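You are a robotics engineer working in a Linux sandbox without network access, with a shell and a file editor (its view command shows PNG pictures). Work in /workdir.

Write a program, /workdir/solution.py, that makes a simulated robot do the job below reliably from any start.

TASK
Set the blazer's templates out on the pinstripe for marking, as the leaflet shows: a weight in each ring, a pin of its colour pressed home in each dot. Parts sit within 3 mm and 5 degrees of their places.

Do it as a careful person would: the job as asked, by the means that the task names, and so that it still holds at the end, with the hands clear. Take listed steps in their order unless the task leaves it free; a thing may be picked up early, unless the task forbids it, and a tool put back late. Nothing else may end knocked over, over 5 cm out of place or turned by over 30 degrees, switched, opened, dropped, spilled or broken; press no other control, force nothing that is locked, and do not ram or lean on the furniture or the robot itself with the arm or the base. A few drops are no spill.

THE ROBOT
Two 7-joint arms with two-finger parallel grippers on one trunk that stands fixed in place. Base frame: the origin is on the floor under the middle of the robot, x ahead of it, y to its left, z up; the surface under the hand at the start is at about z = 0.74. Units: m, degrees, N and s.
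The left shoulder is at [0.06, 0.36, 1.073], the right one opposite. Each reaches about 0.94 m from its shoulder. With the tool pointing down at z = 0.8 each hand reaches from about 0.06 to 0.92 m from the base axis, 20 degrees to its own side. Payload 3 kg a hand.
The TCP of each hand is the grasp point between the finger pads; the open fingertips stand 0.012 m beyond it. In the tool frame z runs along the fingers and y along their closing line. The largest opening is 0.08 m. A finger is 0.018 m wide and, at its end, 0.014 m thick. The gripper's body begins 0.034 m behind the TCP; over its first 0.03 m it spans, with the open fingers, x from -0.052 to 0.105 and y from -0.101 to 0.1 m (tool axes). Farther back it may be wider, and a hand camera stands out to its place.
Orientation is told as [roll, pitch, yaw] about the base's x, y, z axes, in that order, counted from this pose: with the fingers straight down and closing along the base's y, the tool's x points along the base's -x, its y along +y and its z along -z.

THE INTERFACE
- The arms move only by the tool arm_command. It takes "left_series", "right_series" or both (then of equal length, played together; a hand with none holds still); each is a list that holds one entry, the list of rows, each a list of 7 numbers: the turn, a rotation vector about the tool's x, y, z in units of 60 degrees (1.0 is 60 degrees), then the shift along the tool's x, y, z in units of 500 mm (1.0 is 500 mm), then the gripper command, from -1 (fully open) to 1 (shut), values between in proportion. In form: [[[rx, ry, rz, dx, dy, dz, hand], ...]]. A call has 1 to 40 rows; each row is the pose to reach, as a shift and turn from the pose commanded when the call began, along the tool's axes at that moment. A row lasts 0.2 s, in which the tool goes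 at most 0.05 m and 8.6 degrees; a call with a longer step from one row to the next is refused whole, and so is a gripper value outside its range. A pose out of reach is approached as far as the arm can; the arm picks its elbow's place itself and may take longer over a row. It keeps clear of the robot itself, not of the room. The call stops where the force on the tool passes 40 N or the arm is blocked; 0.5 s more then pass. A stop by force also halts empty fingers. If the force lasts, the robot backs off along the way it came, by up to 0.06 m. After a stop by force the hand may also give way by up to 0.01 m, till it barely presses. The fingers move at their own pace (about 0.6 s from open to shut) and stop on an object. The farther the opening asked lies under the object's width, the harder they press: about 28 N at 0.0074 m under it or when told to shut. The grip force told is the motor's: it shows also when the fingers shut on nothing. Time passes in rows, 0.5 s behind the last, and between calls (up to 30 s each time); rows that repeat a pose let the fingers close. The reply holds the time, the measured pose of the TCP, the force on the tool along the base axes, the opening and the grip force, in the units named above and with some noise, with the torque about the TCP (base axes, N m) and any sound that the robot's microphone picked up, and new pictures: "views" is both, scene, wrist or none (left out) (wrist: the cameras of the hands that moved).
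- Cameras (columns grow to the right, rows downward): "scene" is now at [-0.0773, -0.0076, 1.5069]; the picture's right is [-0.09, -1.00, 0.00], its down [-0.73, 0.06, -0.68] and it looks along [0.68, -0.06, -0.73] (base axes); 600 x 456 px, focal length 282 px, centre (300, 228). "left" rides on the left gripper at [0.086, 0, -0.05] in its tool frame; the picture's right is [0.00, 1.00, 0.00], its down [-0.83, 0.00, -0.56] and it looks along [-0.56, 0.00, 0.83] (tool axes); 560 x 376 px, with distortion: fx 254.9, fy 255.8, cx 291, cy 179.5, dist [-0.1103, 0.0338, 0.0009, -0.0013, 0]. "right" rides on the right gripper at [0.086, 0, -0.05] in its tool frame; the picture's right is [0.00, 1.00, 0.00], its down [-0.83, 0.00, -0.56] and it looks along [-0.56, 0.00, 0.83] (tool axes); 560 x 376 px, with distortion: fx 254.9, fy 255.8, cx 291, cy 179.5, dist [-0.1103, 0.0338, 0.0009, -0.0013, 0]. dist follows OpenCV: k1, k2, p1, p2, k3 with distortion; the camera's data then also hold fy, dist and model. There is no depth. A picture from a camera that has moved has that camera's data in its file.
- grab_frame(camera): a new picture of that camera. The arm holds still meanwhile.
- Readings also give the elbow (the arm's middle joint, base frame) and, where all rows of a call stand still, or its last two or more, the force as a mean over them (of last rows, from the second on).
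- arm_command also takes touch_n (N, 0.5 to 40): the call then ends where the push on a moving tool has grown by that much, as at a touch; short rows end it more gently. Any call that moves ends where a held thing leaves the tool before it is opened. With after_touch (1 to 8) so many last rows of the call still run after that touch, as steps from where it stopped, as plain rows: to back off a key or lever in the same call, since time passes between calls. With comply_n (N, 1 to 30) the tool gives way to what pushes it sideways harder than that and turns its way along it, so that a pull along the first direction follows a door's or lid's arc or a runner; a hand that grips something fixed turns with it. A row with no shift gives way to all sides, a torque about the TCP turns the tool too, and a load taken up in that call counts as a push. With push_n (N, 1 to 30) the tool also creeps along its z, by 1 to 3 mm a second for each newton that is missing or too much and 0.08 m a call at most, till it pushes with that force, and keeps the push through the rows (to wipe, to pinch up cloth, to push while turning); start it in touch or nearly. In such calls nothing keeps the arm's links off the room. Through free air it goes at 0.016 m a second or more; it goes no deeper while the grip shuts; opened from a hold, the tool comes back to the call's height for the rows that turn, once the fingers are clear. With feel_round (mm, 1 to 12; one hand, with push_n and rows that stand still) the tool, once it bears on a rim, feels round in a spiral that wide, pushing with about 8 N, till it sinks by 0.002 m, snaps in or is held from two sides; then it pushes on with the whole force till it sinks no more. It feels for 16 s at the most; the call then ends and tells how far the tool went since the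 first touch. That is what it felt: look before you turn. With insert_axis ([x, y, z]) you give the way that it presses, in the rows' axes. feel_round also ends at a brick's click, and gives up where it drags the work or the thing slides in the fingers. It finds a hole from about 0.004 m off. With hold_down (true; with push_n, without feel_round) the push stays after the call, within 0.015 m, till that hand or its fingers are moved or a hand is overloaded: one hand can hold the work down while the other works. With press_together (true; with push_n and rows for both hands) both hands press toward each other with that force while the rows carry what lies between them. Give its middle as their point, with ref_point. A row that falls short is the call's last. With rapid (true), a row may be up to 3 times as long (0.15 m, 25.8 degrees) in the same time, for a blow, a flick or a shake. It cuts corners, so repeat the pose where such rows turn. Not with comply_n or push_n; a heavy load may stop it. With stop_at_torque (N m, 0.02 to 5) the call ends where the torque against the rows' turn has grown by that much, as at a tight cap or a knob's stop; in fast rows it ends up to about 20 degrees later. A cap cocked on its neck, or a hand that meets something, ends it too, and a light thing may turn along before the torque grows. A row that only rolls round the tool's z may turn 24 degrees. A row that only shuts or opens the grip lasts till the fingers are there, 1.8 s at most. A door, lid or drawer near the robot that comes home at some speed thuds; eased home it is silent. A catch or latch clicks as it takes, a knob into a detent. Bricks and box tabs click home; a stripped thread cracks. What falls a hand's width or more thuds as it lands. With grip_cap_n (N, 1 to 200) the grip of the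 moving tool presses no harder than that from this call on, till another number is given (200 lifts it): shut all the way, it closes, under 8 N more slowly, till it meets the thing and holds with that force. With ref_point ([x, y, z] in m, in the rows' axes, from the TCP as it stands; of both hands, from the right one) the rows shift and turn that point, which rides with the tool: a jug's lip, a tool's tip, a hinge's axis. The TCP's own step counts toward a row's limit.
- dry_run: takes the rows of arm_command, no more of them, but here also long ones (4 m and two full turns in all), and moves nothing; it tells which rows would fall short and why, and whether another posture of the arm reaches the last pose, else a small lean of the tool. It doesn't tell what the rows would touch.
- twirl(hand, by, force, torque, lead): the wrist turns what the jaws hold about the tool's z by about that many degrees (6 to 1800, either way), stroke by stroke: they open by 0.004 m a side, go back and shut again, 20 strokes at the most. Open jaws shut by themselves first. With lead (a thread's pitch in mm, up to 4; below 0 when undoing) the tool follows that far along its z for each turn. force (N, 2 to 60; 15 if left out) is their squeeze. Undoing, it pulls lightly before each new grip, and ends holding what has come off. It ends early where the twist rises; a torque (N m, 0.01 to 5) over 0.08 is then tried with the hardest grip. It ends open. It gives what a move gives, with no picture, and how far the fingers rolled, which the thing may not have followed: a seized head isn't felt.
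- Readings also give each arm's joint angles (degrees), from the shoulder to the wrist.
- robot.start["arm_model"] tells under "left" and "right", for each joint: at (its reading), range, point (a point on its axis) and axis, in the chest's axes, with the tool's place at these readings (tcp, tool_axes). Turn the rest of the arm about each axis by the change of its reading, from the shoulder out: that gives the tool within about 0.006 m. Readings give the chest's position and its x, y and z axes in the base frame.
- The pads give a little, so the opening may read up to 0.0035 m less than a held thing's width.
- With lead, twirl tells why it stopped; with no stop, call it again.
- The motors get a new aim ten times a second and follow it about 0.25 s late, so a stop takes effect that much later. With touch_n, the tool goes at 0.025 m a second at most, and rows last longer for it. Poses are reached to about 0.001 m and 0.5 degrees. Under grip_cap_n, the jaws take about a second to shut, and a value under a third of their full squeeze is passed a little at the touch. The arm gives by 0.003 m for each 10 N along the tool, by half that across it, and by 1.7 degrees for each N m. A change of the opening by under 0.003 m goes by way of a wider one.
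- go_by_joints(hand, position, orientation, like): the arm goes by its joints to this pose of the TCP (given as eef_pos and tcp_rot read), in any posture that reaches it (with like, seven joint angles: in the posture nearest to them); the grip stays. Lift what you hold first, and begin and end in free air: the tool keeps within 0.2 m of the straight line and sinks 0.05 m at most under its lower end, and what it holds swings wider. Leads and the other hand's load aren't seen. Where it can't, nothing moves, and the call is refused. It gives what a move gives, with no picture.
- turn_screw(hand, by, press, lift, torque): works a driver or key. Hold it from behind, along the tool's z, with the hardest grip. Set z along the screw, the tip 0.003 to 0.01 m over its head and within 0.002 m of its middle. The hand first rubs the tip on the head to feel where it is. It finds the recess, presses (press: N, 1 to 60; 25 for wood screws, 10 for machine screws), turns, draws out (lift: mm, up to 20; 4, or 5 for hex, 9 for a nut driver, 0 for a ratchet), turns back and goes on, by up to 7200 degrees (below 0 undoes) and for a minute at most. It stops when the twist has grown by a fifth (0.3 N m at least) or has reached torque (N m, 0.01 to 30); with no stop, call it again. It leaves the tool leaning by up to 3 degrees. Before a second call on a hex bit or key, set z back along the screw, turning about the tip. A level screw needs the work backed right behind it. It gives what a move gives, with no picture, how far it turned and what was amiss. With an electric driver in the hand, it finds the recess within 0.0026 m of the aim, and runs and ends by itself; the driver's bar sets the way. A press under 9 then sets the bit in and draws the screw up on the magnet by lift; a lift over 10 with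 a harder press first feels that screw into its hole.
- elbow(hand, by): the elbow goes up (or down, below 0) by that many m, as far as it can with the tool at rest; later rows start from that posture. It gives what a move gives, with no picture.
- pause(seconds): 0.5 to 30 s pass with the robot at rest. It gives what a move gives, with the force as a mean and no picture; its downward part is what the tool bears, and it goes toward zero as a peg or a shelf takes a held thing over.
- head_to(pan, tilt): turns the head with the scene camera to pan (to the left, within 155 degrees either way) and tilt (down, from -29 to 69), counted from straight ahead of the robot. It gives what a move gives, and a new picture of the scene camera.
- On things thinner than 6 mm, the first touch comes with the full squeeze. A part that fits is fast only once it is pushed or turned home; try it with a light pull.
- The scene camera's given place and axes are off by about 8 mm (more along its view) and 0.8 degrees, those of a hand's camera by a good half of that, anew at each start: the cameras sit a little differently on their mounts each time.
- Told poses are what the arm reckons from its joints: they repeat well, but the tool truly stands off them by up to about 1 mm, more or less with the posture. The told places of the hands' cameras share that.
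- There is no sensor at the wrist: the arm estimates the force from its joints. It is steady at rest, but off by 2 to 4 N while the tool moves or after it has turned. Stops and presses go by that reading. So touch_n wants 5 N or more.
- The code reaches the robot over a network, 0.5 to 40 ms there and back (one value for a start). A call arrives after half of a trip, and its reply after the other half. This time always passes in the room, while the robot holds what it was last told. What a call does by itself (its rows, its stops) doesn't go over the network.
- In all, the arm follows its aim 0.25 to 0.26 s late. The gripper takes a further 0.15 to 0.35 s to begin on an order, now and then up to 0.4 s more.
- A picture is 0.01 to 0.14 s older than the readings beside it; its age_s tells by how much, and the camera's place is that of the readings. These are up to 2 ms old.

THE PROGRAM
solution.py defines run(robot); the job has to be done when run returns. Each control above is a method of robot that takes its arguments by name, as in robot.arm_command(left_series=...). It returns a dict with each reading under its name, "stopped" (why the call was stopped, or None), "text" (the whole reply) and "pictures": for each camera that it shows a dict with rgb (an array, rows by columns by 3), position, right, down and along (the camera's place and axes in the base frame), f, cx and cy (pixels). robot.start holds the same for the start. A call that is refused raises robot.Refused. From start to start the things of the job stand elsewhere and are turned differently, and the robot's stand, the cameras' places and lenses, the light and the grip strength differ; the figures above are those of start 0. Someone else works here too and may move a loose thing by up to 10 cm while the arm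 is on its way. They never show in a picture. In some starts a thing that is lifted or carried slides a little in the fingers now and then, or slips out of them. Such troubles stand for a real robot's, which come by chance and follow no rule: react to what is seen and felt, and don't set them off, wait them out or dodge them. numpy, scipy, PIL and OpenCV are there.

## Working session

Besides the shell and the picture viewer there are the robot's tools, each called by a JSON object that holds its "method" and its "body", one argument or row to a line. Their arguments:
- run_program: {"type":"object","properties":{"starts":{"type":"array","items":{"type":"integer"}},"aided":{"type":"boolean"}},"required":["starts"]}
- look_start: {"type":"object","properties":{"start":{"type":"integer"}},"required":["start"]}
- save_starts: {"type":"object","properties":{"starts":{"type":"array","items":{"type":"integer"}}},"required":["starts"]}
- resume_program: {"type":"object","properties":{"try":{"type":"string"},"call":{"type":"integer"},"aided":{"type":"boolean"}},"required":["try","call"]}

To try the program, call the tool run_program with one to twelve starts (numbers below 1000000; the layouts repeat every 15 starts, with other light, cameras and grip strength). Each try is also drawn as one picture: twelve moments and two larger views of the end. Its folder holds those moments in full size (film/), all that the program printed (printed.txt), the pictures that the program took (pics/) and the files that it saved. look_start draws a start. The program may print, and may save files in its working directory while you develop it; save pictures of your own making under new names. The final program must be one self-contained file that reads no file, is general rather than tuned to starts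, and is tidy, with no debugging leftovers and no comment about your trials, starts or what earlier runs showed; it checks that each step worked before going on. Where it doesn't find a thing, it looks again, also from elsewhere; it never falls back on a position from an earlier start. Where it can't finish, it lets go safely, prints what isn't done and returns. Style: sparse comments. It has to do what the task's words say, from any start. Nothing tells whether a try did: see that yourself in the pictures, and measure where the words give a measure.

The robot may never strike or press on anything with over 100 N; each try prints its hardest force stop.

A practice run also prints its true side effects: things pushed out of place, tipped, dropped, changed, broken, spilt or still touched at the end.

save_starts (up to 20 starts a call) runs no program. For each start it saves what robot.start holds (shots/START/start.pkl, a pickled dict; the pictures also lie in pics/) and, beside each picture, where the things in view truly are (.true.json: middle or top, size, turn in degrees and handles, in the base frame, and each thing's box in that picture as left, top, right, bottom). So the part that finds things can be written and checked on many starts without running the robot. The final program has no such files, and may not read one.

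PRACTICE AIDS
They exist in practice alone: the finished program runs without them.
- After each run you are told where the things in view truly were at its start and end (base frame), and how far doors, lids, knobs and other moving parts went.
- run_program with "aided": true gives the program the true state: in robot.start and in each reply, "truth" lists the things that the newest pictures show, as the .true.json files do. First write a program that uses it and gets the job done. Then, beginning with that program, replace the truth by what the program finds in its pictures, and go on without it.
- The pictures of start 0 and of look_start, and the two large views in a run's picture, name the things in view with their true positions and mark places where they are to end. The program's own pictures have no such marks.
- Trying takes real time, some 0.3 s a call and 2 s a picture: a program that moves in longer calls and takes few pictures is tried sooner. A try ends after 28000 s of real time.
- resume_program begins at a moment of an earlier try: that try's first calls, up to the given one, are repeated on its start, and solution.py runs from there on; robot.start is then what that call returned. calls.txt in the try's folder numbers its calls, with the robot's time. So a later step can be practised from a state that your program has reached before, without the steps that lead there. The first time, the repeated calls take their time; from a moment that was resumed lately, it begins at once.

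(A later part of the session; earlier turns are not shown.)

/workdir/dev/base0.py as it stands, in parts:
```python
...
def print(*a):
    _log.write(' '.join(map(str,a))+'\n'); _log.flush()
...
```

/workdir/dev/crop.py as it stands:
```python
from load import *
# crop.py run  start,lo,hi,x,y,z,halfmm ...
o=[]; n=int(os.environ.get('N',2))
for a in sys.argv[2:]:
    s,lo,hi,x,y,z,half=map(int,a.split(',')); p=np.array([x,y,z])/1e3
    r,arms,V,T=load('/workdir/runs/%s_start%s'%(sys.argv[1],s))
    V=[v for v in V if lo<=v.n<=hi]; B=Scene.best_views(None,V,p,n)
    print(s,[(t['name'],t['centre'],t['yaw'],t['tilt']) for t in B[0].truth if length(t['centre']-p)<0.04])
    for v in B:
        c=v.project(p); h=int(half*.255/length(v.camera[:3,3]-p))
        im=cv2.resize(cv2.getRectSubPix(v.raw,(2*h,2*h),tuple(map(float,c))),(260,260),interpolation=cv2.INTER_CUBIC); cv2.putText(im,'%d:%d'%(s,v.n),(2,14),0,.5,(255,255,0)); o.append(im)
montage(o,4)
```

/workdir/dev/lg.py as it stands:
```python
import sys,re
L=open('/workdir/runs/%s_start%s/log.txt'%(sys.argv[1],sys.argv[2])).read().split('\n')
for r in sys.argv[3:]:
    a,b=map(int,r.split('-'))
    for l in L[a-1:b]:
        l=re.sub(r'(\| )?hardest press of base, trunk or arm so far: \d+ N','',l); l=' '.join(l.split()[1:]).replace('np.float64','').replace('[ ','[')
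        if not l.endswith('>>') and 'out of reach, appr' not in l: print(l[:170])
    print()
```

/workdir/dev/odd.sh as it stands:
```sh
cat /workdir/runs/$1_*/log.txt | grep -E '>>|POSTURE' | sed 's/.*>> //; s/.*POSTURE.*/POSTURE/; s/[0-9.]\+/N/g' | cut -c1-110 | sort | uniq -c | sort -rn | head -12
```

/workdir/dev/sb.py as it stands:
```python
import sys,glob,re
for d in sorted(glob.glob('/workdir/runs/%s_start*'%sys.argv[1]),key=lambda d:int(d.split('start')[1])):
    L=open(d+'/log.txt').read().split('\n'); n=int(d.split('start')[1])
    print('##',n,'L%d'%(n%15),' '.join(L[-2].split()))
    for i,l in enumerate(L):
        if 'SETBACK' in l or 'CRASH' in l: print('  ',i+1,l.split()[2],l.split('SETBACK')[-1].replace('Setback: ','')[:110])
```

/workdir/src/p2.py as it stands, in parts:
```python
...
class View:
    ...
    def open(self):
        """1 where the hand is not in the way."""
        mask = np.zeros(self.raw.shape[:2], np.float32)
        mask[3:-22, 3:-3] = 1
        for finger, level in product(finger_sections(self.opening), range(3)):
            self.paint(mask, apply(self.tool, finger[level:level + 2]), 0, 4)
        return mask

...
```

{"method": "run_program", "body": {
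  "starts": [57,58,59,60,61,62,63,65,66,67,68,70],
  "aided": true
}}

```text
start 57: the program ran to its end; ended at 1941 s after 1094 calls; force stops 0; side effects: none; picture: runs/019_start57/film.png
truly, at the start (base frame, m): collar template middle [0.501, 0.321, 0.75], turned -14.0 degrees; cloth weight middle [0.811, 0.362, 0.755], turned 167.0 degrees; flap template middle [0.674, 0.449, 0.75], turned 170.0 degrees; cloth weight middle [0.767, 0.059, 0.755], turned -62.0 degrees; cuff template middle [0.49, -0.428, 0.75], turned -78.0 degrees; cloth weight middle [0.753, 0.166, 0.755], turned -7.0 degrees; lapel template middle [0.618, -0.273, 0.75], turned 179.0 degrees; cloth weight middle [0.855, 0.292, 0.755], turned -52.0 degrees; red marking pin middle [0.773, 0.259, 0.746], turned -34.0 degrees; blue marking pin middle [0.587, -0.371, 0.746], turned -35.0 degrees; blue marking pin middle [0.777, -0.349, 0.746], turned 37.0 degrees; red marking pin middle [0.827, -0.248, 0.746], turned -120.0 degrees; red marking pin middle [0.799, -0.018, 0.746], turned 6.0 degrees; large button back middle [0.625, 0.535, 0.747], turned 90.0 degrees; small button back middle [0.55, 0.54, 0.747], turned 164.0 degrees; large satin button shell middle [0.53, 0.625, 0.745], turned 90.0 degrees
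truly, at the end (base frame, m): collar template middle [0.663, 0.099, 0.768], turned -90.0 degrees; cloth weight middle [0.659, -0.136, 0.776], turned 107.0 degrees; flap template middle [0.662, -0.102, 0.768], turned -90.0 degrees; cloth weight middle [0.743, -0.04, 0.764], turned -91.0 degrees; cuff template middle [0.558, 0.125, 0.768], turned -90.0 degrees; cloth weight middle [0.661, 0.052, 0.776], turned -37.0 degrees; lapel template middle [0.559, -0.074, 0.768], turned -90.0 degrees; cloth weight middle [0.562, 0.165, 0.776], turned -109.0 degrees; red marking pin middle [0.544, -0.048, 0.765], turned -11.0 degrees; blue marking pin middle [0.652, -0.056, 0.765], turned 135.0 degrees; blue marking pin middle [0.562, 0.079, 0.765], turned 136.0 degrees; red marking pin middle [0.666, 0.15, 0.765], turned -121.0 degrees; red marking pin middle [0.54, -0.009, 0.765], turned -30.0 degrees; small button back middle [0.55, 0.54, 0.747], turned 164.0 degrees; large satin button shell middle [0.53, 0.625, 0.745], turned 90.0 degrees; large button back middle [0.625, 0.535, 0.747], turned 90.0 degrees
Not done: weight on the lapel.

start 58: the program ran to its end; ended at 2118 s after 1200 calls; force stops 0; side effects: none; picture: runs/019_start58/film.png
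truly, at the start (base frame, m): collar template middle [0.537, 0.237, 0.75], turned -174.0 degrees; cloth weight middle [0.785, 0.173, 0.755], turned -123.0 degrees; flap template middle [0.675, 0.357, 0.75], turned 5.0 degrees; cloth weight middle [0.763, 0.252, 0.755], turned -51.0 degrees; cuff template middle [0.775, -0.541, 0.75], turned 180.0 degrees; cloth weight middle [0.783, 0.087, 0.755], turned 10.0 degrees; lapel template middle [0.609, -0.38, 0.75], turned -179.0 degrees; cloth weight middle [0.782, -0.069, 0.755], turned -49.0 degrees; red marking pin middle [0.767, 0.0, 0.746], turned 143.0 degrees; blue marking pin middle [0.633, -0.483, 0.746], turned -110.0 degrees; blue marking pin middle [0.716, -0.458, 0.746], turned 161.0 degrees; red marking pin middle [0.864, -0.341, 0.746], turned -78.0 degrees; red marking pin middle [0.447, -0.423, 0.746], turned -109.0 degrees; small button back middle [0.525, 0.595, 0.747], turned -159.0 degrees; large satin button shell middle [0.53, 0.525, 0.745], turned 90.0 degrees; small satin button shell middle [0.527, 0.665, 0.745], turned 90.0 degrees
truly, at the end (base frame, m): collar template middle [0.662, -0.002, 0.768], turned -90.0 degrees; cloth weight middle [0.559, -0.232, 0.776], turned 11.0 degrees; flap template middle [0.662, -0.201, 0.768], turned -91.0 degrees; cloth weight middle [0.66, -0.236, 0.776], turned -60.0 degrees; cuff template middle [0.559, 0.026, 0.768], turned -90.0 degrees; cloth weight middle [0.562, 0.063, 0.776], turned 14.0 degrees; lapel template middle [0.56, -0.175, 0.768], turned -90.0 degrees; cloth weight middle [0.661, -0.047, 0.776], turned -130.0 degrees; red marking pin middle [0.666, 0.05, 0.765], turned 0.0 degrees; blue marking pin middle [0.562, -0.021, 0.765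], turned -46.0 degrees; blue marking pin middle [0.652, -0.156, 0.767], turned 158.0 degrees; red marking pin middle [0.54, -0.109, 0.765], turned -15.0 degrees; red marking pin middle [0.544, -0.148, 0.765], turned -44.0 degrees; large satin button shell middle [0.53, 0.525, 0.745], turned 90.0 degrees; small button back middle [0.525, 0.595, 0.747], turned -159.0 degrees; small button back middle [0.55, 0.44, 0.747], turned 164.0 degrees
All templates, pins and weights are in place.

start 59: the program ran to its end; ended at 2671 s after 1529 calls; force stops 0; side effects: none; picture: runs/019_start59/film.png
truly, at the start (base frame, m): collar template middle [0.615, 0.3, 0.75], turned 2.0 degrees; cloth weight middle [0.414, 0.388, 0.755], turned -88.0 degrees; flap template middle [0.705, 0.445, 0.75], turned -163.0 degrees; cloth weight middle [0.765, 0.222, 0.755], turned 93.0 degrees; cuff template middle [0.613, -0.429, 0.75], turned 178.0 degrees; cloth weight middle [0.847, 0.34, 0.755], turned -101.0 degrees; lapel template middle [0.44, -0.231, 0.75], turned -20.0 degrees; cloth weight middle [0.776, 0.076, 0.755], turned 102.0 degrees; red marking pin middle [0.739, -0.119, 0.746], turned -86.0 degrees; blue marking pin middle [0.775, -0.269, 0.746], turned -127.0 degrees; blue marking pin middle [0.472, -0.382, 0.746], turned -59.0 degrees; red marking pin middle [0.729, 0.038, 0.746], turned 160.0 degrees; red marking pin middle [0.744, -0.419, 0.746], turned 156.0 degrees; leaflet middle [0.919, 0.012, 0.873], turned -91.0 degrees; large button back middle [0.625, 0.535, 0.747], turned 90.0 degrees
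truly, at the end (base frame, m): collar template middle [0.662, 0.098, 0.768], turned -90.0 degrees; cloth weight middle [0.66, -0.137, 0.776], turned -41.0 degrees; flap template middle [0.661, -0.102, 0.768], turned -90.0 degrees; cloth weight middle [0.562, 0.164, 0.776], turned 19.0 degrees; cuff template middle [0.558, 0.125, 0.768], turned -89.0 degrees; cloth weight middle [0.661, 0.052, 0.776], turned 94.0 degrees; lapel template middle [0.558, -0.075, 0.768], turned -90.0 degrees; cloth weight middle [0.384, 0.005, 0.761], turned -167.0 degrees; red marking pin middle [0.54, -0.009, 0.765], turned 75.0 degrees; blue marking pin middle [0.562, 0.079, 0.765], turned -2.0 degrees; blue marking pin middle [0.652, -0.056, 0.765], turned 167.0 degrees; red marking pin middle [0.666, 0.15, 0.765], turned 15.0 degrees; red marking pin middle [0.544, -0.048, 0.765], turned 179.0 degrees; small button back middle [0.55, 0.54, 0.747], turned 164.0 degrees; large satin button shell middle [0.53, 0.625, 0.745], turned 90.0 degrees; large button back middle [0.625, 0.535, 0.747], turned 90.0 degrees
Not done: weight on the lapel.

start 60: the program ran to its end; ended at 1788 s after 1015 calls; force stops 0; side effects: none; picture: runs/019_start60/film.png
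truly, at the start (base frame, m): collar template middle [0.545, 0.252, 0.75], turned 12.0 degrees; cloth weight middle [0.761, 0.213, 0.755], turned -3.0 degrees; flap template middle [0.55, 0.377, 0.75], turned 178.0 degrees; cloth weight middle [0.872, 0.273, 0.755], turned -30.0 degrees; cuff template middle [0.453, -0.472, 0.75], turned 177.0 degrees; cloth weight middle [0.769, 0.101, 0.755], turned 5.0 degrees; lapel template middle [0.556, -0.358, 0.75], turned 175.0 degrees; cloth weight middle [0.78, 0.01, 0.755], turned 90.0 degrees; red marking pin middle [0.731, -0.231, 0.746], turned -170.0 degrees; blue marking pin middle [0.727, -0.433, 0.746], turned 178.0 degrees; blue marking pin middle [0.748, -0.157, 0.746], turned -148.0 degrees; red marking pin middle [0.8, -0.073, 0.746], turned 11.0 degrees; red marking pin middle [0.81, -0.377, 0.746], turned 112.0 degrees; small button back middle [0.55, 0.49, 0.747], turned 164.0 degrees
truly, at the end (base frame, m): collar template middle [0.662, 0.049, 0.768], turned -90.0 degrees; cloth weight middle [0.562, 0.114, 0.776], turned -63.0 degrees; flap template middle [0.662, -0.152, 0.768], turned -90.0 degrees; cloth weight middle [0.659, -0.187, 0.776], turned -56.0 degrees; cuff template middle [0.558, 0.076, 0.768], turned -90.0 degrees; cloth weight middle [0.661, 0.002, 0.776], turned -10.0 degrees; lapel template middle [0.56, -0.124, 0.768], turned -90.0 degrees; cloth weight middle [0.558, -0.183, 0.776], turned 31.0 degrees; red marking pin middle [0.545, -0.096, 0.78], turned -81.0 degrees; blue marking pin middle [0.562, 0.029, 0.765], turned -178.0 degrees; blue marking pin middle [0.652, -0.106, 0.765], turned 146.0 degrees; red marking pin middle [0.666, 0.1, 0.765], turned -148.0 degrees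; red marking pin middle [0.54, -0.059, 0.765], turned -177.0 degrees; large satin button shell middle [0.53, 0.575, 0.745], turned 90.0 degrees; small button back middle [0.525, 0.645, 0.747], turned -159.0 degrees; large button back middle [0.625, 0.485, 0.747], turned 90.0 degrees
All templates, pins and weights are in place.

start 61: the program ran to its end; ended at 1932 s after 1100 calls; force stops 0; side effects: none; picture: runs/019_start61/film.png
truly, at the start (base frame, m): collar template middle [0.615, 0.301, 0.75], turned 0.0 degrees; cloth weight middle [0.759, 0.285, 0.755], turned 94.0 degrees; flap template middle [0.552, 0.439, 0.75], turned -161.0 degrees; cloth weight middle [0.787, 0.214, 0.755], turned 111.0 degrees; cuff template middle [0.504, -0.446, 0.75], turned 176.0 degrees; cloth weight middle [0.849, 0.326, 0.755], turned -84.0 degrees; lapel template middle [0.508, -0.279, 0.75], turned 154.0 degrees; cloth weight middle [0.771, 0.022, 0.755], turned -150.0 degrees; red marking pin middle [0.656, -0.253, 0.746], turned 46.0 degrees; blue marking pin middle [0.75, 0.139, 0.746], turned -20.0 degrees; blue marking pin middle [0.805, -0.125, 0.746], turned 29.0 degrees; red marking pin middle [0.795, 0.112, 0.746], turned -18.0 degrees; red marking pin middle [0.772, -0.305, 0.746], turned -179.0 degrees; small button back middle [0.55, 0.54, 0.747], turned 164.0 degrees; large button back middle [0.625, 0.535, 0.747], turned 90.0 degrees; large satin button shell middle [0.53, 0.625, 0.745], turned 90.0 degrees
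truly, at the end (base frame, m): collar template middle [0.662, 0.099, 0.768], turned -90.0 degrees; cloth weight middle [0.557, -0.134, 0.776], turned 79.0 degrees; flap template middle [0.662, -0.101, 0.768], turned -90.0 degrees; cloth weight middle [0.659, -0.136, 0.776], turned 52.0 degrees; cuff template middle [0.557, 0.125, 0.768], turned -90.0 degrees; cloth weight middle [0.562, 0.164, 0.776], turned -113.0 degrees; lapel template middle [0.559, -0.074, 0.768], turned -90.0 degrees; cloth weight middle [0.66, 0.053, 0.776], turned 121.0 degrees; red marking pin middle [0.544, -0.048, 0.765], turned -179.0 degrees; blue marking pin middle [0.562, 0.079, 0.765], turned 31.0 degrees; blue marking pin middle [0.652, -0.056, 0.765], turned -90.0 degrees; red marking pin middle [0.54, -0.009, 0.765], turned -90.0 degrees; red marking pin middle [0.666, 0.15, 0.765], turned -178.0 degrees; small button back middle [0.55, 0.54, 0.747], turned 164.0 degrees; large satin button shell middle [0.53, 0.625, 0.745], turned 90.0 degrees; large button back middle [0.625, 0.535, 0.747], turned 90.0 degrees
All templates, pins and weights are in place.

start 62: the program ran to its end; ended at 1352 s after 756 calls; force stops 0; side effects: none; picture: runs/019_start62/film.png
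truly, at the start (base frame, m): collar template middle [0.631, 0.144, 0.75], turned 9.0 degrees; cloth weight middle [0.893, 0.128, 0.755], turned -172.0 degrees; flap template middle [0.542, 0.281, 0.75], turned -150.0 degrees; cloth weight middle [0.849, 0.264, 0.755], turned -149.0 degrees; cuff template middle [0.751, -0.566, 0.75], turned 137.0 degrees; cloth weight middle [0.806, -0.07, 0.755], turned 91.0 degrees; lapel template middle [0.641, -0.42, 0.75], turned 177.0 degrees; cloth weight middle [0.825, -0.144, 0.755], turned -122.0 degrees; red marking pin middle [0.806, -0.343, 0.764], turned 95.0 degrees; blue marking pin middle [0.819, -0.453, 0.746], turned 89.0 degrees; blue marking pin middle [0.898, -0.426, 0.746], turned -153.0 degrees; red marking pin middle [0.792, -0.208, 0.746], turned -178.0 degrees; red marking pin middle [0.581, -0.348, 0.761], turned -103.0 degrees; small button back middle [0.6, 0.39, 0.747], turned 164.0 degrees; large button back middle [0.675, 0.385, 0.747], turned 90.0 degrees
truly, at the end (base frame, m): collar template middle [0.712, -0.051, 0.768], turned -90.0 degrees; cloth weight middle [0.608, -0.282, 0.776], turned 158.0 degrees; flap template middle [0.713, -0.252, 0.768], turned -90.0 degrees; cloth weight middle [0.612, 0.014, 0.776], turned 135.0 degrees; cuff template middle [0.608, -0.025, 0.768], turned -90.0 degrees; cloth weight middle [0.711, -0.098, 0.776], turned 121.0 degrees; lapel template middle [0.609, -0.224, 0.768], turned -90.0 degrees; cloth weight middle [0.709, -0.286, 0.776], turned 178.0 degrees; red marking pin middle [0.594, -0.198, 0.765], turned 50.0 degrees; blue marking pin middle [0.702, -0.206, 0.765], turned -29.0 degrees; blue marking pin middle [0.612, -0.071, 0.765],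 turned -165.0 degrees; red marking pin middle [0.716, 0.0, 0.765], turned 0.0 degrees; red marking pin middle [0.59, -0.159, 0.765], turned -86.0 degrees; large satin button shell middle [0.58, 0.475, 0.745], turned 90.0 degrees; small button back middle [0.575, 0.545, 0.747], turned -159.0 degrees; small satin button shell middle [0.577, 0.615, 0.745], turned 90.0 degrees
All templates, pins and weights are in place.

start 63: the program ran to its end; ended at 2241 s after 1256 calls; force stops 0; side effects: none; picture: runs/019_start63/film.png
truly, at the start (base frame, m): collar template middle [0.636, 0.254, 0.75], turned -2.0 degrees; cloth weight middle [0.793, 0.231, 0.755], turned 111.0 degrees; flap template middle [0.665, 0.369, 0.75], turned 169.0 degrees; cloth weight middle [0.784, 0.115, 0.755], turned 31.0 degrees; cuff template middle [0.546, -0.453, 0.75], turned -175.0 degrees; cloth weight middle [0.82, 0.321, 0.755], turned 129.0 degrees; lapel template middle [0.618, -0.323, 0.75], turned 179.0 degrees; cloth weight middle [0.777, 0.001, 0.755], turned 16.0 degrees; red marking pin middle [0.734, 0.143, 0.746], turned -9.0 degrees; blue marking pin middle [0.765, 0.057, 0.746], turned -62.0 degrees; blue marking pin middle [0.825, -0.368, 0.746], turned -60.0 degrees; red marking pin middle [0.545, -0.056, 0.764], turned 153.0 degrees; red marking pin middle [0.647, -0.106, 0.764], turned -108.0 degrees; large button back middle [0.625, 0.485, 0.747], turned 90.0 degrees; small button back middle [0.55, 0.49, 0.747], turned 164.0 degrees; leaflet middle [0.924, -0.035, 0.873], turned -90.0 degrees
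truly, at the end (base frame, m): collar template middle [0.663, 0.048, 0.768], turned -90.0 degrees; cloth weight middle [0.558, -0.183, 0.776], turned 47.0 degrees; flap template middle [0.663, -0.151, 0.768], turned -90.0 degrees; cloth weight middle [0.661, 0.002, 0.776], turned -14.0 degrees; cuff template middle [0.557, 0.076, 0.768], turned -90.0 degrees; cloth weight middle [0.562, 0.114, 0.776], turned 84.0 degrees; lapel template middle [0.559, -0.124, 0.768], turned -90.0 degrees; cloth weight middle [0.659, -0.186, 0.776], turned -44.0 degrees; red marking pin middle [0.544, -0.098, 0.765], turned 136.0 degrees; blue marking pin middle [0.652, -0.106, 0.765], turned 49.0 degrees; blue marking pin middle [0.562, 0.029, 0.765], turned -1.0 degrees; red marking pin middle [0.54, -0.059, 0.765], turned 74.0 degrees; red marking pin middle [0.666, 0.1, 0.765], turned -119.0 degrees; small button back middle [0.55, 0.49, 0.747], turned 164.0 degrees; large satin button shell middle [0.53, 0.575, 0.745], turned 90.0 degrees; small button back middle [0.525, 0.645, 0.747], turned -159.0 degrees
All templates, pins and weights are in place.

start 65: the program ran to its end; ended at 1808 s after 1033 calls; force stops 0; side effects: none; picture: runs/019_start65/film.png
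truly, at the start (base frame, m): collar template middle [0.576, 0.234, 0.75], turned -4.0 degrees; cloth weight middle [0.73, 0.247, 0.755], turned 135.0 degrees; flap template middle [0.589, 0.39, 0.75], turned -21.0 degrees; cloth weight middle [0.78, 0.078, 0.755], turned -54.0 degrees; cuff template middle [0.555, -0.491, 0.75], turned 37.0 degrees; cloth weight middle [0.743, 0.332, 0.755], turned 5.0 degrees; lapel template middle [0.574, -0.341, 0.75], turned -180.0 degrees; cloth weight middle [0.854, 0.273, 0.755], turned 49.0 degrees; red marking pin middle [0.731, -0.323, 0.746], turned 60.0 degrees; blue marking pin middle [0.735, -0.392, 0.746], turned -96.0 degrees; blue marking pin middle [0.777, -0.463, 0.746], turned 162.0 degrees; red marking pin middle [0.795, -0.034, 0.746], turned 25.0 degrees; red marking pin middle [0.738, -0.202, 0.746], turned 58.0 degrees
truly, at the end (base frame, m): collar template middle [0.662, 0.048, 0.768], turned -90.0 degrees; cloth weight middle [0.557, -0.183, 0.776], turned 105.0 degrees; flap template middle [0.662, -0.151, 0.768], turned -90.0 degrees; cloth weight middle [0.661, 0.002, 0.776], turned -84.0 degrees; cuff template middle [0.557, 0.075, 0.768], turned -90.0 degrees; cloth weight middle [0.659, -0.186, 0.776], turned 179.0 degrees; lapel template middle [0.559, -0.124, 0.768], turned -90.0 degrees; cloth weight middle [0.561, 0.115, 0.776], turned 49.0 degrees; red marking pin middle [0.544, -0.098, 0.765], turned 49.0 degrees; blue marking pin middle [0.652, -0.106, 0.765], turned 167.0 degrees; blue marking pin middle [0.562, 0.029, 0.765], turned 175.0 degrees; red marking pin middle [0.666, 0.1, 0.765], turned -90.0 degrees; red marking pin middle [0.54, -0.059, 0.765], turned -16.0 degrees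; small button back middle [0.55, 0.49, 0.747], turned 164.0 degrees; large satin button shell middle [0.53, 0.575, 0.745], turned 90.0 degrees; small button back middle [0.525, 0.645, 0.747], turned -159.0 degrees
All templates, pins and weights are in place.

start 66: the program ran to its end; ended at 1566 s after 892 calls; force stops 0; side effects: none; picture: runs/019_start66/film.png
truly, at the start (base frame, m): collar template middle [0.614, 0.25, 0.75], turned 2.0 degrees; cloth weight middle [0.769, 0.202, 0.755], turned -136.0 degrees; flap template middle [0.474, 0.381, 0.75], turned -168.0 degrees; cloth weight middle [0.732, 0.345, 0.755], turned -167.0 degrees; cuff template middle [0.577, -0.425, 0.75], turned -2.0 degrees; cloth weight middle [0.891, 0.248, 0.755], turned -35.0 degrees; lapel template middle [0.616, -0.313, 0.75], turned -176.0 degrees; cloth weight middle [0.78, -0.006, 0.755], turned -61.0 degrees; red marking pin middle [0.702, -0.063, 0.765], turned -117.0 degrees; blue marking pin middle [0.713, -0.435, 0.746], turned 58.0 degrees; blue marking pin middle [0.581, -0.537, 0.746], turned 44.0 degrees; red marking pin middle [0.747, 0.003, 0.746], turned 10.0 degrees; red marking pin middle [0.764, -0.396, 0.746], turned 10.0 degrees; leaflet middle [0.927, -0.101, 0.873], turned -89.0 degrees
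truly, at the end (base frame, m): collar template middle [0.662, 0.049, 0.768], turned -90.0 degrees; cloth weight middle [0.769, 0.202, 0.755], turned -136.0 degrees; flap template middle [0.662, -0.151, 0.768], turned -90.0 degrees; cloth weight middle [0.732, 0.345, 0.755], turned -167.0 degrees; cuff template middle [0.558, 0.075, 0.768], turned -90.0 degrees; cloth weight middle [0.891, 0.248, 0.755], turned -35.0 degrees; lapel template middle [0.559, -0.124, 0.768], turned -90.0 degrees; cloth weight middle [0.78, -0.006, 0.755], turned -61.0 degrees; red marking pin middle [0.544, -0.098, 0.765], turned -87.0 degrees; blue marking pin middle [0.652, -0.106, 0.765], turned 164.0 degrees; blue marking pin middle [0.663, -0.588, 0.746], turned 111.0 degrees; red marking pin middle [0.54, -0.059, 0.765], turned 103.0 degrees; red marking pin middle [0.666, 0.1, 0.765], turned 153.0 degrees; small button back middle [0.55, 0.49, 0.747], turned 164.0 degrees; large satin button shell middle [0.53, 0.575, 0.745], turned 90.0 degrees; large button back middle [0.625, 0.485, 0.747], turned 90.0 degrees
Not done: blue pin in the cuff, weight on the flap, weight on the collar, weight on the lapel, weight on the cuff.

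start 67: the program ran to its end; ended at 1269 s after 701 calls; force stops 0; side effects: none; picture: runs/019_start67/film.png
truly, at the start (base frame, m): collar template middle [0.611, 0.148, 0.75], turned 6.0 degrees; cloth weight middle [0.817, 0.133, 0.755], turned -150.0 degrees; flap template middle [0.71, 0.253, 0.75], turned -3.0 degrees; cloth weight middle [0.872, 0.225, 0.755], turned 49.0 degrees; cuff template middle [0.449, -0.542, 0.75], turned -84.0 degrees; cloth weight middle [0.772, 0.063, 0.755], turned 81.0 degrees; lapel template middle [0.623, -0.434, 0.75], turned -170.0 degrees; cloth weight middle [0.776, -0.131, 0.755], turned -108.0 degrees; red marking pin middle [0.722, -0.168, 0.762], turned 133.0 degrees; blue marking pin middle [0.497, -0.264, 0.761], turned 102.0 degrees; blue marking pin middle [0.591, -0.535, 0.746], turned 103.0 degrees; red marking pin middle [0.782, -0.447, 0.746], turned -63.0 degrees; red marking pin middle [0.826, -0.462, 0.746], turned 167.0 degrees; small button back middle [0.55, 0.39, 0.747], turned 164.0 degrees; large button back middle [0.625, 0.385, 0.747], turned 90.0 degrees
truly, at the end (base frame, m): collar template middle [0.663, -0.052, 0.768], turned -90.0 degrees; cloth weight middle [0.558, -0.283, 0.776], turned -165.0 degrees; flap template middle [0.662, -0.251, 0.768], turned -90.0 degrees; cloth weight middle [0.561, 0.015, 0.776], turned -11.0 degrees; cuff template middle [0.558, -0.024, 0.768], turned -90.0 degrees; cloth weight middle [0.661, -0.098, 0.776], turned 36.0 degrees; lapel template middle [0.559, -0.224, 0.768], turned -90.0 degrees; cloth weight middle [0.658, -0.286, 0.776], turned -168.0 degrees; red marking pin middle [0.666, 0.0, 0.765], turned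 134.0 degrees; blue marking pin middle [0.652, -0.206, 0.765], turned 74.0 degrees; blue marking pin middle [0.562, -0.071, 0.765], turned 150.0 degrees; red marking pin middle [0.54, -0.159, 0.765], turned 0.0 degrees; red marking pin middle [0.544, -0.198, 0.765], turned 180.0 degrees; large satin button shell middle [0.53, 0.475, 0.745], turned 90.0 degrees; small button back middle [0.525, 0.545, 0.747], turned -159.0 degrees; small satin button shell middle [0.527, 0.615, 0.745], turned 90.0 degrees
All templates, pins and weights are in place.

start 68: the program ran to its end; ended at 1584 s after 915 calls; force stops 0; side effects: none; picture: runs/019_start68/film.png
truly, at the start (base frame, m): collar template middle [0.546, 0.23, 0.752], turned -163.0 degrees; cloth weight middle [0.788, 0.255, 0.755], turned -119.0 degrees; flap template middle [0.663, 0.374, 0.75], turned 0.0 degrees; cloth weight middle [0.768, 0.161, 0.755], turned 67.0 degrees; cuff template middle [0.59, -0.473, 0.75], turned 143.0 degrees; cloth weight middle [0.782, 0.081, 0.755], turned -95.0 degrees; lapel template middle [0.619, -0.32, 0.75], turned 174.0 degrees; cloth weight middle [0.777, -0.018, 0.755], turned -154.0 degrees; red marking pin middle [0.731, -0.172, 0.746], turned 8.0 degrees; blue marking pin middle [0.693, -0.102, 0.765], turned 153.0 degrees; blue marking pin middle [0.756, -0.353, 0.746], turned 163.0 degrees; red marking pin middle [0.606, -0.102, 0.765], turned 27.0 degrees; red marking pin middle [0.875, -0.325, 0.746], turned -102.0 degrees; large button back middle [0.625, 0.485, 0.747], turned 90.0 degrees; small button back middle [0.55, 0.49, 0.747], turned 164.0 degrees
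truly, at the end (base frame, m): collar template middle [0.661, 0.048, 0.768], turned -90.0 degrees; cloth weight middle [0.562, 0.115, 0.776], turned -104.0 degrees; flap template middle [0.662, -0.152, 0.768], turned -90.0 degrees; cloth weight middle [0.66, 0.003, 0.776], turned -45.0 degrees; cuff template middle [0.558, 0.075, 0.768], turned -90.0 degrees; cloth weight middle [0.558, -0.183, 0.776], turned -98.0 degrees; lapel template middle [0.558, -0.124, 0.768], turned -90.0 degrees; cloth weight middle [0.659, -0.186, 0.776], turned 146.0 degrees; red marking pin middle [0.54, -0.059, 0.765], turned -28.0 degrees; blue marking pin middle [0.652, -0.106, 0.765], turned -64.0 degrees; blue marking pin middle [0.562, 0.029, 0.765], turned -136.0 degrees; red marking pin middle [0.666, 0.1, 0.765], turned 16.0 degrees; red marking pin middle [0.544, -0.098, 0.765], turned 150.0 degrees; small button back middle [0.55, 0.49, 0.747], turned 164.0 degrees; large satin button shell middle [0.53, 0.575, 0.745], turned 90.0 degrees; small button back middle [0.525, 0.645, 0.747], turned -159.0 degrees
All templates, pins and weights are in place.

start 70: the program ran to its end; ended at 1521 s after 867 calls; force stops 0; side effects: none; picture: runs/019_start70/film.png
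truly, at the start (base frame, m): collar template middle [0.548, 0.3, 0.75], turned -176.0 degrees; cloth weight middle [0.851, 0.294, 0.755], turned -155.0 degrees; flap template middle [0.584, 0.422, 0.75], turned 176.0 degrees; cloth weight middle [0.748, 0.349, 0.755], turned 99.0 degrees; cuff template middle [0.526, -0.424, 0.75], turned 114.0 degrees; cloth weight middle [0.765, 0.122, 0.755], turned 82.0 degrees; lapel template middle [0.605, -0.272, 0.75], turned 178.0 degrees; cloth weight middle [0.77, 0.003, 0.755], turned -54.0 degrees; red marking pin middle [0.742, -0.056, 0.746], turned 149.0 degrees; blue marking pin middle [0.504, -0.213, 0.747], turned -168.0 degrees; blue marking pin middle [0.644, -0.348, 0.746], turned -64.0 degrees; red marking pin middle [0.771, 0.187, 0.746], turned -34.0 degrees; red marking pin middle [0.744, 0.062, 0.746], turned -19.0 degrees; small button back middle [0.55, 0.54, 0.747], turned 164.0 degrees; large button back middle [0.625, 0.535, 0.747], turned 90.0 degrees
truly, at the end (base frame, m): collar template middle [0.662, 0.098, 0.768], turned -90.0 degrees; cloth weight middle [0.659, -0.136, 0.776], turned -73.0 degrees; flap template middle [0.663, -0.101, 0.768], turned -90.0 degrees; cloth weight middle [0.562, 0.165, 0.776], turned 39.0 degrees; cuff template middle [0.558, 0.125, 0.768], turned -90.0 degrees; cloth weight middle [0.558, -0.133, 0.776], turned 82.0 degrees; lapel template middle [0.559, -0.074, 0.768], turned -90.0 degrees; cloth weight middle [0.661, 0.052, 0.776], turned -85.0 degrees; red marking pin middle [0.54, -0.009, 0.765], turned 0.0 degrees; blue marking pin middle [0.652, -0.056, 0.765], turned -31.0 degrees; blue marking pin middle [0.562, 0.079, 0.765], turned 152.0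 degrees; red marking pin middle [0.544, -0.048, 0.765], turned 163.0 degrees; red marking pin middle [0.666, 0.15, 0.765], turned 0.0 degrees; small button back middle [0.55, 0.54, 0.747], turned 164.0 degrees; large satin button shell middle [0.53, 0.625, 0.745], turned 90.0 degrees; large button back middle [0.625, 0.535, 0.747], turned 90.0 degrees
All templates, pins and weights are in place.
```

```bash
cd /workdir && python dev/sb.py 019 | grep -v "was stopped: dropped" | cut -c1-100 | awk '/chaos/{printf " [%s %s]", $1, $4; next} {printf "\n%s", $0}'; echo; sh dev/odd.sh 019
```

```text
## 57 L12 1941 c1094 v266 cpu 118 [13 flap] [29 flap] [70 blue] [97 red] [177 weight] [192 weight]
   212 v206  nothing was found for the weight on the lapel.
   216 v216  nothing was found for the weight on the lapel.
   219 v226  nothing was found for the weight on the lapel.
   222 v236  nothing was found for the weight on the lapel.
   225 v246  nothing was found for the weight on the lapel.
   229 v256  nothing was found for the weight on the lapel.
## 58 L13 2118 c1200 v297 cpu 124 [14 flap] [24 flap]
   88 v87  the right arm was stopped: stopped in row 10 (right hand): the held thing left the tool;  [115 red] [171 weight]
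   192 v183  the weight on the lapel does not sit right.
   221 v213  the weight on the flap does not sit right. [244 weight]
   254 v252  the weight slipped out.
## 59 L14 2671 c1529 v424 cpu 149 [13 flap] [24 collar] [81 blue] [172 weight]
   177 v169  the weight is no longer where it was. [186 weight]
   191 v194  the weight is no longer where it was.
   199 v208  the fingers missed the weight.
   203 v221  the weight is no longer where it was.
   208 v234  the weight is no longer where it was.
   212 v247  the weight is no longer where it was.
   216 v260  the weight is no longer where it was.
   222 v273  the weight is no longer where it was.
   230 v287  the fingers missed the weight.
   244 v307  the weight is no longer where it was.
   248 v320  the weight is no longer where it was.
   256 v334  the fingers missed the weight.
   261 v347  the weight is no longer where it was.
   266 v360  the weight is no longer where it was.
   292 v380  the weight on the lapel would not go down.
   314 v404  nothing was found for the weight on the lapel.
   317 v414  nothing was found for the weight on the lapel.
## 60 L0 1788 c1015 v244 cpu 102 [20 collar] [29 collar]
   57 v64  the right arm was stopped: stopped in row 11 (right hand): the held thing left the tool; 
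   135 v126  the left arm was stopped: stopped in row 9 (left hand): the held thing left the tool; t
   147 v146  the red pin in the lapel does not sit right.
   159 v167  the red pin in the lapel does not sit right.
   196 v206  the weight on the flap does not sit right.
## 61 L1 1932 c1100 v260 cpu 125
   14 v27  the flap template is no longer where it was. [21 collar] [31 flap] [98 blue] [117 red] [184 weight] [199 weight]
   210 v220  the weight on the cuff does not sit right.
## 62 L2 1352 c756 v166 cpu 81 [20 collar] [39 lapel] [168 weight]
## 63 L3 2241 c1256 v289 cpu 152 [20 flap]
   34 v39  the left arm was stopped: stopped (left hand): the held thing left the tool; the commande [43 flap] [92 blue]
   109 v115  the left arm was stopped: stopped in row 9 (left hand): the held thing left the tool; t [120 red]
   131 v143  the left arm was stopped: stopped in row 9 (left hand): the held thing left the tool; t
   147 v160  the red pin did not come up. [252 weight] [260 weight]
## 65 L5 1808 c1033 v237 cpu 117 [13 flap] [20 flap]
   90 v88  the red pin is no longer where it was.
   100 v101  the red pin did not come up. [109 red] [156 red] [182 weight] [203 weight]
## 66 L6 1566 c892 v235 cpu 101 [13 flap] [23 flap]
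   58 v66  the cuff template is no longer where it was.
   93 v100  the fingers missed the blue pin. [109 red]
   141 v147  nothing was found for the blue pin in the cuff. [149 red]
   154 v171  nothing was found for the blue pin in the cuff.
   175 v195  nothing was found for the blue pin in the cuff.
   178 v205  nothing was found for the blue pin in the cuff.
   181 v215  nothing was found for the blue pin in the cuff.
   185 v225  nothing was found for the blue pin in the cuff.
## 67 L7 1269 c701 v159 cpu 83 [17 flap] [24 flap] [84 blue]
## 68 L8 1584 c915 v212 cpu 93 [26 collar] [53 cuff]
   88 v88  the blue pin is no longer where it was. [128 red] [178 weight] [193 weight]
## 70 L10 1521 c867 v191 cpu 94 [20 collar]
   147 v125  the weight is no longer where it was.
   177 v151  the weight did not come up. [186 weight]
     57 heard: snap
     49 POSTURE
      9 stopped in row N (right hand): the force on the tool changed by as much as was asked; the commanded pose now l
      5 stopped in row N (right hand): the held thing left the tool; the commanded pose is now the measured one
      4 stopped in row N (left hand): the held thing left the tool; the commanded pose is now the measured one
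      1 stopped in row N (left hand): the force on the tool changed by as much as was asked; the commanded pose now li
      1 stopped (left hand): the held thing left the tool; the commanded pose is now the measured one
      1 heard: thud | stopped in row N (right hand): the held thing left the tool; the commanded pose is now the measu
      1 heard: thud
```

```bash
cd /workdir && python dev/lg.py 019 60 133-175 | sed 's/np.float64//g' | cut -c1-200; echo; grep -h "push" runs/019_start58/log.txt | head -2; grep -h "sits blue pin in the flap" runs/019_start58/log.txt
```

```text
c560 v126 gripped 0.0117 [0.6 -0.9 -1.7] [0.15 -0.07 -0.35]
c563 v126 >> stopped in row 9 (left hand): the held thing left the tool; the commanded pose is now the measured one
c563 v126 SETBACK Setback: the left arm was stopped: stopped in row 9 (left hand): the held thing left the tool; the commanded pose is now the measured one.
c589 v136 scene 13 12 fla[662 -144] col[664 50] lap[551 -135] cuf[558 71] blu[652 -106] blu[562 29] red[666 100] wei[780 10] wei[769 101] wei[872 273] wei[761 212] red[42
c589 v136 ===== red pin in the lapel
c594 v138 study 0.875 @[429 21 748] t1 ERR [-0. 0.1 -10.5] t180
c594 v138 needle (2.0, (0.5183581054774111)) @[429 21 748] t1 ERR [-0. 0.1 -10.5] t180
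c595 v138 grasp red left cost 1.2 room 26.0 w 28 yaw 0 lean 1 True
c598 v139 hover share 0.78 [-1.87 -0.16 0. ] @[427 21 748] t1 ERR [-1.9 -0.1 -10.6] t180
c602 v139 gripped 0.0112 [0.1 -1.3 0.6] [0.57 -0.59 0.2 ]
c609 v140 in hand red share 0.61 [0.55 0. 21.21] [1.01 -0.11 21.8 ] turn [0.02 -0.22 0. ] @[543 -97 786] t0 ERR [-2. 1.7 -11.3] t179
c618 v140 push 11:3 9:1 6:0 4:2 3:6 3:10 3:16 3:18 [0.56 -0.49] [-4.9 6.1 14.9]
c625 v142 sits red pin in the lapel 2 share 0.86 [2.17 2.29 1.15] tilt 0.0 yaw 0.0 @[546 -100 767] t0 ERR [-0.9 -0. -13.3] t180
c633 v146 sits red pin in the lapel 4 share 0.83 [2.42 2.58 0.89] tilt 0.0 yaw 0.0 @[546 -100 766] t0 ERR [-0.6 -0.3 -13.5] t180
c633 v146 SETBACK Setback: the red pin in the lapel does not sit right.
c660 v156 scene 13 12 fla[662 -144] col[664 50] lap[551 -135] cuf[558 71] blu[652 -106] blu[562 29] red[666 100] wei[761 212] wei[780 10] wei[769 101] wei[872 273] red[80
c660 v156 ===== red pin in the lapel
c667 v159 study 0.8545454545454545 @[545 -98 767] t12 ERR [-1.8 2.5 -13.2] t180
c667 v159 needle (1.2, (0.823403184359407)) @[545 -98 767] t12 ERR [-1.8 2.5 -13.2] t180
c668 v159 grasp red right cost 2.1 room 5.9 w 28 yaw -39 lean 12 True
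c670 v160 hover share 0.80 [-0.22 0.02 0. ] @[545 -98 767] t12 ERR [-2. 2.5 -13.2] t180
c674 v160 gripped 0.0114 [0.4 -1.4 0.6] [0.06 -0.12 0.4 ]
c680 v161 in hand red share 0.44 [0.09 0. 21.39] [-1.27 0.18 19.66] turn [0.01 0.04 -0. ] @[541 -60 787] t0 ERR [0.9 -0.9 -12.7] t170
c689 v161 push 11:1 9:2 6:2 4:2 1:1 1:5 1:12 1:16 [0.43 0.6 ] [-6. -2.5 15.2]
c696 v163 sits red pin in the lapel 2 share 0.79 [2.31 2.25 1.19] tilt 0.0 yaw 0.0 @[542 -61 767] t0 ERR [-0.9 -0.2 -13.2] t180
c704 v167 sits red pin in the lapel 4 share 0.85 [2.91 2.7 0.59] tilt 0.0 yaw 0.0 @[543 -62 766] t0 ERR [-0.5 -0.8 -13.8] t180
c704 v167 SETBACK Setback: the red pin in the lapel does not sit right.
c729 v177 scene 13 12 fla[662 -144] col[664 50] lap[551 -135] cuf[558 71] blu[652 -106] blu[562 29] red[666 100] wei[761 212] wei[780 10] wei[769 101] wei[872 273] red[80
c729 v177 ===== red pin in the lapel
c736 v180 study 0.8490566037735849 @[541 -60 766] t10 ERR [-2.1 1.1 -13.7] t180
c736 v180 needle (1.2, (0.6995748849158341)) @[541 -60 766] t10 ERR [-2.1 1.1 -13.7] t180
c737 v180 grasp red right cost 2.0 room 4.9 w 28 yaw 10 lean 10 True
c739 v181 hover share 0.84 [-0.65 0.09 0. ] @[540 -60 766] t10 ERR [-2.7 1.1 -13.7] t180
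c743 v181 gripped 0.0114 [-1.8 -0.7 1.7] [0.22 0.11 -0.07]
c748 v182 in hand red share 0.33 [0.2 0. 20.85] [-1.01 -0.12 19.31] turn [-0. 0.09 -0. ] @[545 -97 787] t0 ERR [1. 0.3 -12.8] t175
c758 v182 push 11:-0 9:-2 6:-2 4:-1 1:-1 0:3 0:9 -1:10 -1:16 [0.94 1.3 ] [-5.3 -0.4 17. ]
c765 v184 sits red pin in the lapel 2 share 0.86 [-1.25 1.02 0.5 ] tilt 0.0 yaw 0.0 @[545 -97 766] t0 ERR [-0.2 -0.6 -13.9] t180
c765 v184 ===== red pin in the lapel
c772 v187 study 0.975 @[811 -377 746] t91 ERR [0.7 0.3 -0.1] y1 t90
c772 v187 needle ((2.511783609160404), (0.06831951548105723)) @[811 -377 746] t91 ERR [0.7 0.3 -0.1] y1 t90
c773 v187 grasp red right cost 2.2 room 23.7 w 25 yaw 17 lean 0 True
c776 v188 hover share 1.00 [-0.24 0.02 0. ] @[811 -377 746] t91 ERR [0.5 0.4 0.1] y1 t90
c780 v188 gripped 0.0117 [-2.1 0.1 -0.9] [0.23 0.25 -0.27]


  539 c300 v81 push 11:0 11:6 11:8 [ 0.45 -0.21] [-2.6  2.4  8.4]
  556 c313 v82 push 11:1 9:0 6:1 3:-0 1:1 -0:2 -0:9 -0:12 -0:16 -0:19 [ 0.08 -0.34] [-5.5  3.  18.8]
  567 c320 v84 sits blue pin in the flap 2 share 1.00 [ 0.4  -0.22  1.15] tilt 0.0 yaw 0.0 @[ 652 -155  767] t0 ERR [0.3 0.7 0.2] t0
 1239 c704 v155 sits blue pin in the flap 3 share 0.98 [ 0.67 -0.33  0.5 ] tilt 0.0 yaw 0.0 @[ 652 -156  767] t0 ERR [ 0.2  0.4 -0.4] t0
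 2014 c1145 v272 sits blue pin in the flap 3 share 0.98 [ 0.59 -0.11  0.41] tilt 0.0 yaw 0.0 @[ 652 -155  766] t0 ERR [ 0.4  0.5 -0.5] t0
 2101 c1193 v294 sits blue pin in the flap 3 share 1.00 [ 0.59 -0.17  0.68] tilt 0.0 yaw 0.0 @[ 652 -155  767] t0 ERR [ 0.4  0.5 -0.3] t0
```

```bash
cd /workdir && cat > dev/snap.py <<'E'
import glob,re,sys,collections
C=collections.Counter()
for f in sorted(glob.glob('/workdir/runs/%s_start*/log.txt'%sys.argv[1])):
    L=open(f).read().split('\n'); last=None
    for i,l in enumerate(L):
        if 'heard: snap' in l: last=int(l.split()[1][1:])
        if ' push ' in l:
            c=int(l.split()[1][1:]); st=re.findall(r'(-?\d+):(-?\d+)',l); k=None if last is None else last-c-1
            if k is None or -k>len(st): print(f.split('/')[-2],i+1,'NO SNAP',l[l.index('push'):][:110])
            else: C[(int(st[k][0]),int(st[k][1])//3*3)]+=1
            last=None
print(sorted(C.items()))
E
python dev/snap.py '01[6789]'; grep -h -m2 "heard" runs/019_start58/log.txt; grep -m3 -i "snap" runs/019_start58/calls.txt | cut -c1-300; python dev/lg.py 019 58 70-78 | cut -c1-200
```

```text
019_start58 77 NO SNAP push 11:0 11:6 11:8 [ 0.45 -0.21] [-2.6  2.4  8.4]
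019_start58 79 NO SNAP push 11:1 9:0 6:1 3:-0 1:1 -0:2 -0:9 -0:12 -0:16 -0:19 [ 0.08 -0.34] [-5.5  3.  18.8]
019_start60 144 NO SNAP push 11:3 9:1 6:0 4:2 3:6 3:10 3:16 3:18 [ 0.56 -0.49] [-4.9  6.1 14.9]
019_start60 156 NO SNAP push 11:1 9:2 6:2 4:2 1:1 1:5 1:12 1:16 [0.43 0.6 ] [-6.  -2.5 15.2]
019_start60 168 NO SNAP push 11:-0 9:-2 6:-2 4:-1 1:-1 0:3 0:9 -1:10 -1:16 [0.94 1.3 ] [-5.3 -0.4 17. ]
019_start68 98 NO SNAP push 17:9 [0.81 0.65] [-2.2 -4.   9. ]
[((-1, 3), 2), ((-1, 6), 22), ((-1, 9), 3), ((0, 3), 1), ((0, 6), 29), ((0, 9), 7), ((0, 12), 1), ((1, 3), 8), ((1, 6), 61), ((1, 9), 1), ((2, 3), 4), ((2, 6), 13), ((3, 6), 1)]
  794 c444 v107    >> heard: snap
  964 c542 v128    >> heard: snap
c267 v77 needle ((1.3599980767023598), (0.07251061265180392)) @[716 -457 747] t92 ERR [0.4 0.9 1.4] y2 t90
c268 v77 grasp blue right cost 1.7 room 26.0 w 24 yaw 73 lean 0 True
c271 v78 hover share 0.85 [-0.1 -0.87 0. ] @[716 -458 748] t92 ERR [0.4 0. 1.6] y2 t90
c275 v78 gripped 0.0115 [0. 1.2 0.3] [0.03 0.06 -0.23]
c285 v80 offer share 0.37 [0.06 0. 6.5 ] [1.33 0.34 8.25] [-0. 0.11 -0.19] @[444 8 822] t48 ERR [-0.3 -2.1 0.4] y-18 t69
c288 v80 taken 0.0112 [-1.4 0.8 0.7]
c296 v81 in hand blue share 0.72 [0.98 0. 24.88] [1.63 -0.06 25.61] turn [0.01 -0.19 -0. ] @[653 -154 785] t0 ERR [-0.1 -1.3 -0.7] t23
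c300 v81 push 11:0 11:6 11:8 [0.45 -0.21] [-2.6 2.4 8.4]
c302 v82 in hand blue share 0.72 [1.63 -0.06 25.61] [1.63 -0.08 25.61] turn [0. -0.14 -0. ] @[653 -155 786] t0 ERR [-0.4 -2. -0.9] t23
```

```bash
cd /workdir && grep -h " offer " runs/01[789]_start*/log.txt | awk '{print $6}' | sort -n | head -14 | tr '\n' ' '; echo; python dev/lg.py 019 59 172-199 | grep -v "=====\|scene\|needle" | cut -c1-150;  python dev/lg.py 019 59 268-293 | grep -v "=====\|scene\|needle" | cut -c1-170; cd dev; python crop.py 019 57,197,206,743,-40,764,50 66,138,147,663,-588,746,50 59,405,414,384,5,761,50 59,182,194,600,-130,770,120
```

```text
0.37 0.63 0.69 0.71 0.76 0.77 0.78 0.78 0.79 0.79 0.79 0.80 0.80 0.81 
c742 v157 SETBACK (chaos) weight [707. -67. 824.]
c743 v157 SETBACK Setback: the left arm was stopped: dropped.
c777 v169 study 0.6363636363636364 @[737 -29 765] t39 ERR [0.7 0.5 -0.1] t36
c777 v169 SETBACK Setback: the weight is no longer where it was.
c790 v173 POSTURE [20. -2. 12. 136. 12. 64. 25.] [32. -2. 0. 136. 12. 64. 26.]
c807 v181 study 0.6730769230769231 @[737 -29 765] t38 ERR [0.8 0.6 -0.3] t36
c808 v181 grasp weight right cost 6.4 room 3.7 w 40 yaw 9 lean 13 True
c811 v182 hover share 0.59 [-0.01 0.48 0. ] @[737 -29 764] t38 ERR [0.8 1. -1.5] t36
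c815 v182 gripped 0.0155 [0.5 -0.7 1.7] [0.23 -0.48 -0.02]
c821 v182 SETBACK (chaos) weight [633. -82. 833.]
c822 v182 SETBACK Setback: the right arm was stopped: dropped.
c852 v194 study 0.4074074074074074 @[603 -87 783] t19 ERR [-0.6 5.3 8.7] t127
c852 v194 SETBACK Setback: the weight is no longer where it was.
c884 v207 study 0.8076923076923077 @[592 -84 783] t55 ERR [-12. 8.3 9.2] t127
c885 v207 grasp weight right cost 5.6 room 10.4 w 40 yaw 164 lean 45 True
c887 v208 hover share 0.85 [-0.35 -0.16 0. ] @[592 -84 783] t55 ERR [-12.3 8.2 8.9] t127
c891 v208 gripped 0.0 [-1.7 1.5 1. ] [0.2 -0.13 0.51]
c891 v208 SETBACK Setback: the fingers missed the weight.

c1330 v373 study 0.5063291139240507 @[602 -83 784] t39 ERR [-2.4 9. 10.3] t127
c1331 v373 grasp weight right cost 4.3 room 6.2 w 40 yaw 128 lean 45 True
c1333 v374 hover share 0.35 [-0.17 0.44 0. ] @[599 -82 782] t45 ERR [-4.9 9.8 7.6] t127
c1337 v374 gripped 0.0146 [-1.5 -1. 3. ] [-0.01 0.65 1.76]
c1342 v375 in hand weight share 0.00 [-0.73 0. 28.71] [-1.45 -2.52 28.68] turn [-0.01 0.03 0. ] @[559 -131 798] t0 ERR [-7.1 -0.9 15.6] t94
c1344 v375 >> stopped in row 4 (right hand): the force on the tool changed by as much as was asked; the commanded pose now lies on the row's line, as far along as the too
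c1344 v375 laid 0.02162345699807258 [-0.4 0. -0.1] [-0.05 -0.43 21.62]
c1346 v376 in hand weight share 0.00 [-0.73 0. 28.71] [-2.09 -2.84 28.66] turn [-0.01 0.04 0. ] @[559 -129 797] t0 ERR [-8.1 -0.1 15.4] t94
c1348 v376 >> stopped in row 4 (right hand): the force on the tool changed by as much as was asked; the commanded pose now lies on the row's line, as far along as the too
c1348 v376 laid 0.021426586291269874 [-0.5 -0.2 0.2] [-0.05 0.57 21.42]
c1350 v377 in hand weight share 0.00 [-0.73 0. 28.71] [-1.95 -2.99 28.66] turn [-0.01 0.04 0. ] @[559 -130 798] t0 ERR [-8.1 0.3 15.6] t93
c1352 v377 >> stopped in row 4 (right hand): the force on the tool changed by as much as was asked; the commanded pose now lies on the row's line, as far along as the too
c1352 v377 laid 0.021427129726743887 [-0.7 -0.6 -0.6] [-0.25 -0.53 21.42]
c1354 v378 in hand weight share 0.00 [-0.73 0. 28.71] [-1.9 -1.85 28.68] turn [-0. 0.02 0. ] @[559 -130 797] t0 ERR [-8.5 -1.1 15.3] t93
c1356 v378 >> stopped in row 4 (right hand): the force on the tool changed by as much as was asked; the commanded pose now lies on the row's line, as far along as the too
c1356 v378 laid 0.021342803951977855 [-0.2 0.6 0.8] [0.65 0.77 21.32]
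c1358 v379 in hand weight share 0.00 [-0.73 0. 28.71] [-1.24 -2.81 28.68] turn [-0.01 0.03 0. ] @[559 -130 797] t0 ERR [-7. -0.4 15.2] t93
c1360 v379 >> stopped in row 4 (right hand): the force on the tool changed by as much as was asked; the commanded pose now lies on the row's line, as far along as the too
c1360 v379 laid 0.02122632622263696 [-1. -0.4 2. ] [-0.35 -0.43 21.22]
c1362 v380 in hand weight share 0.00 [-0.73 0. 28.71] [-1.2 -3. 28.68] turn [-0.01 0.03 0. ] @[559 -130 797] t0 ERR [-6.7 -0.3 15.2] t93
c1364 v380 >> stopped in row 4 (right hand): the force on the tool changed by as much as was asked; the commanded pose now lies on the row's line, as far along as the too
c1364 v380 laid 0.021224517845882855 [-0.6 -0.7 0.3] [-0.35 -0.33 21.22]
c1365 v380 SETBACK Setback: the weight on the lapel would not go down.
c1373 v380 >> stopped in row 4 (right hand): the force on the tool changed by as much as was asked; the commanded pose now lies on the row's line, as far along as the too

57 [('cloth weight', [0.743, -0.04, 0.764], -91.0, 75)]Traceback (most recent call last):
  File "/workdir/dev/crop.py", line 8, in <module>
    print(s,[(t['name'],t['centre'],t['yaw'],t['tilt']) for t in B[0].truth if length(t['centre']-p)<0.04])
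                                                                 ~^^^
IndexError: list index out of range
```

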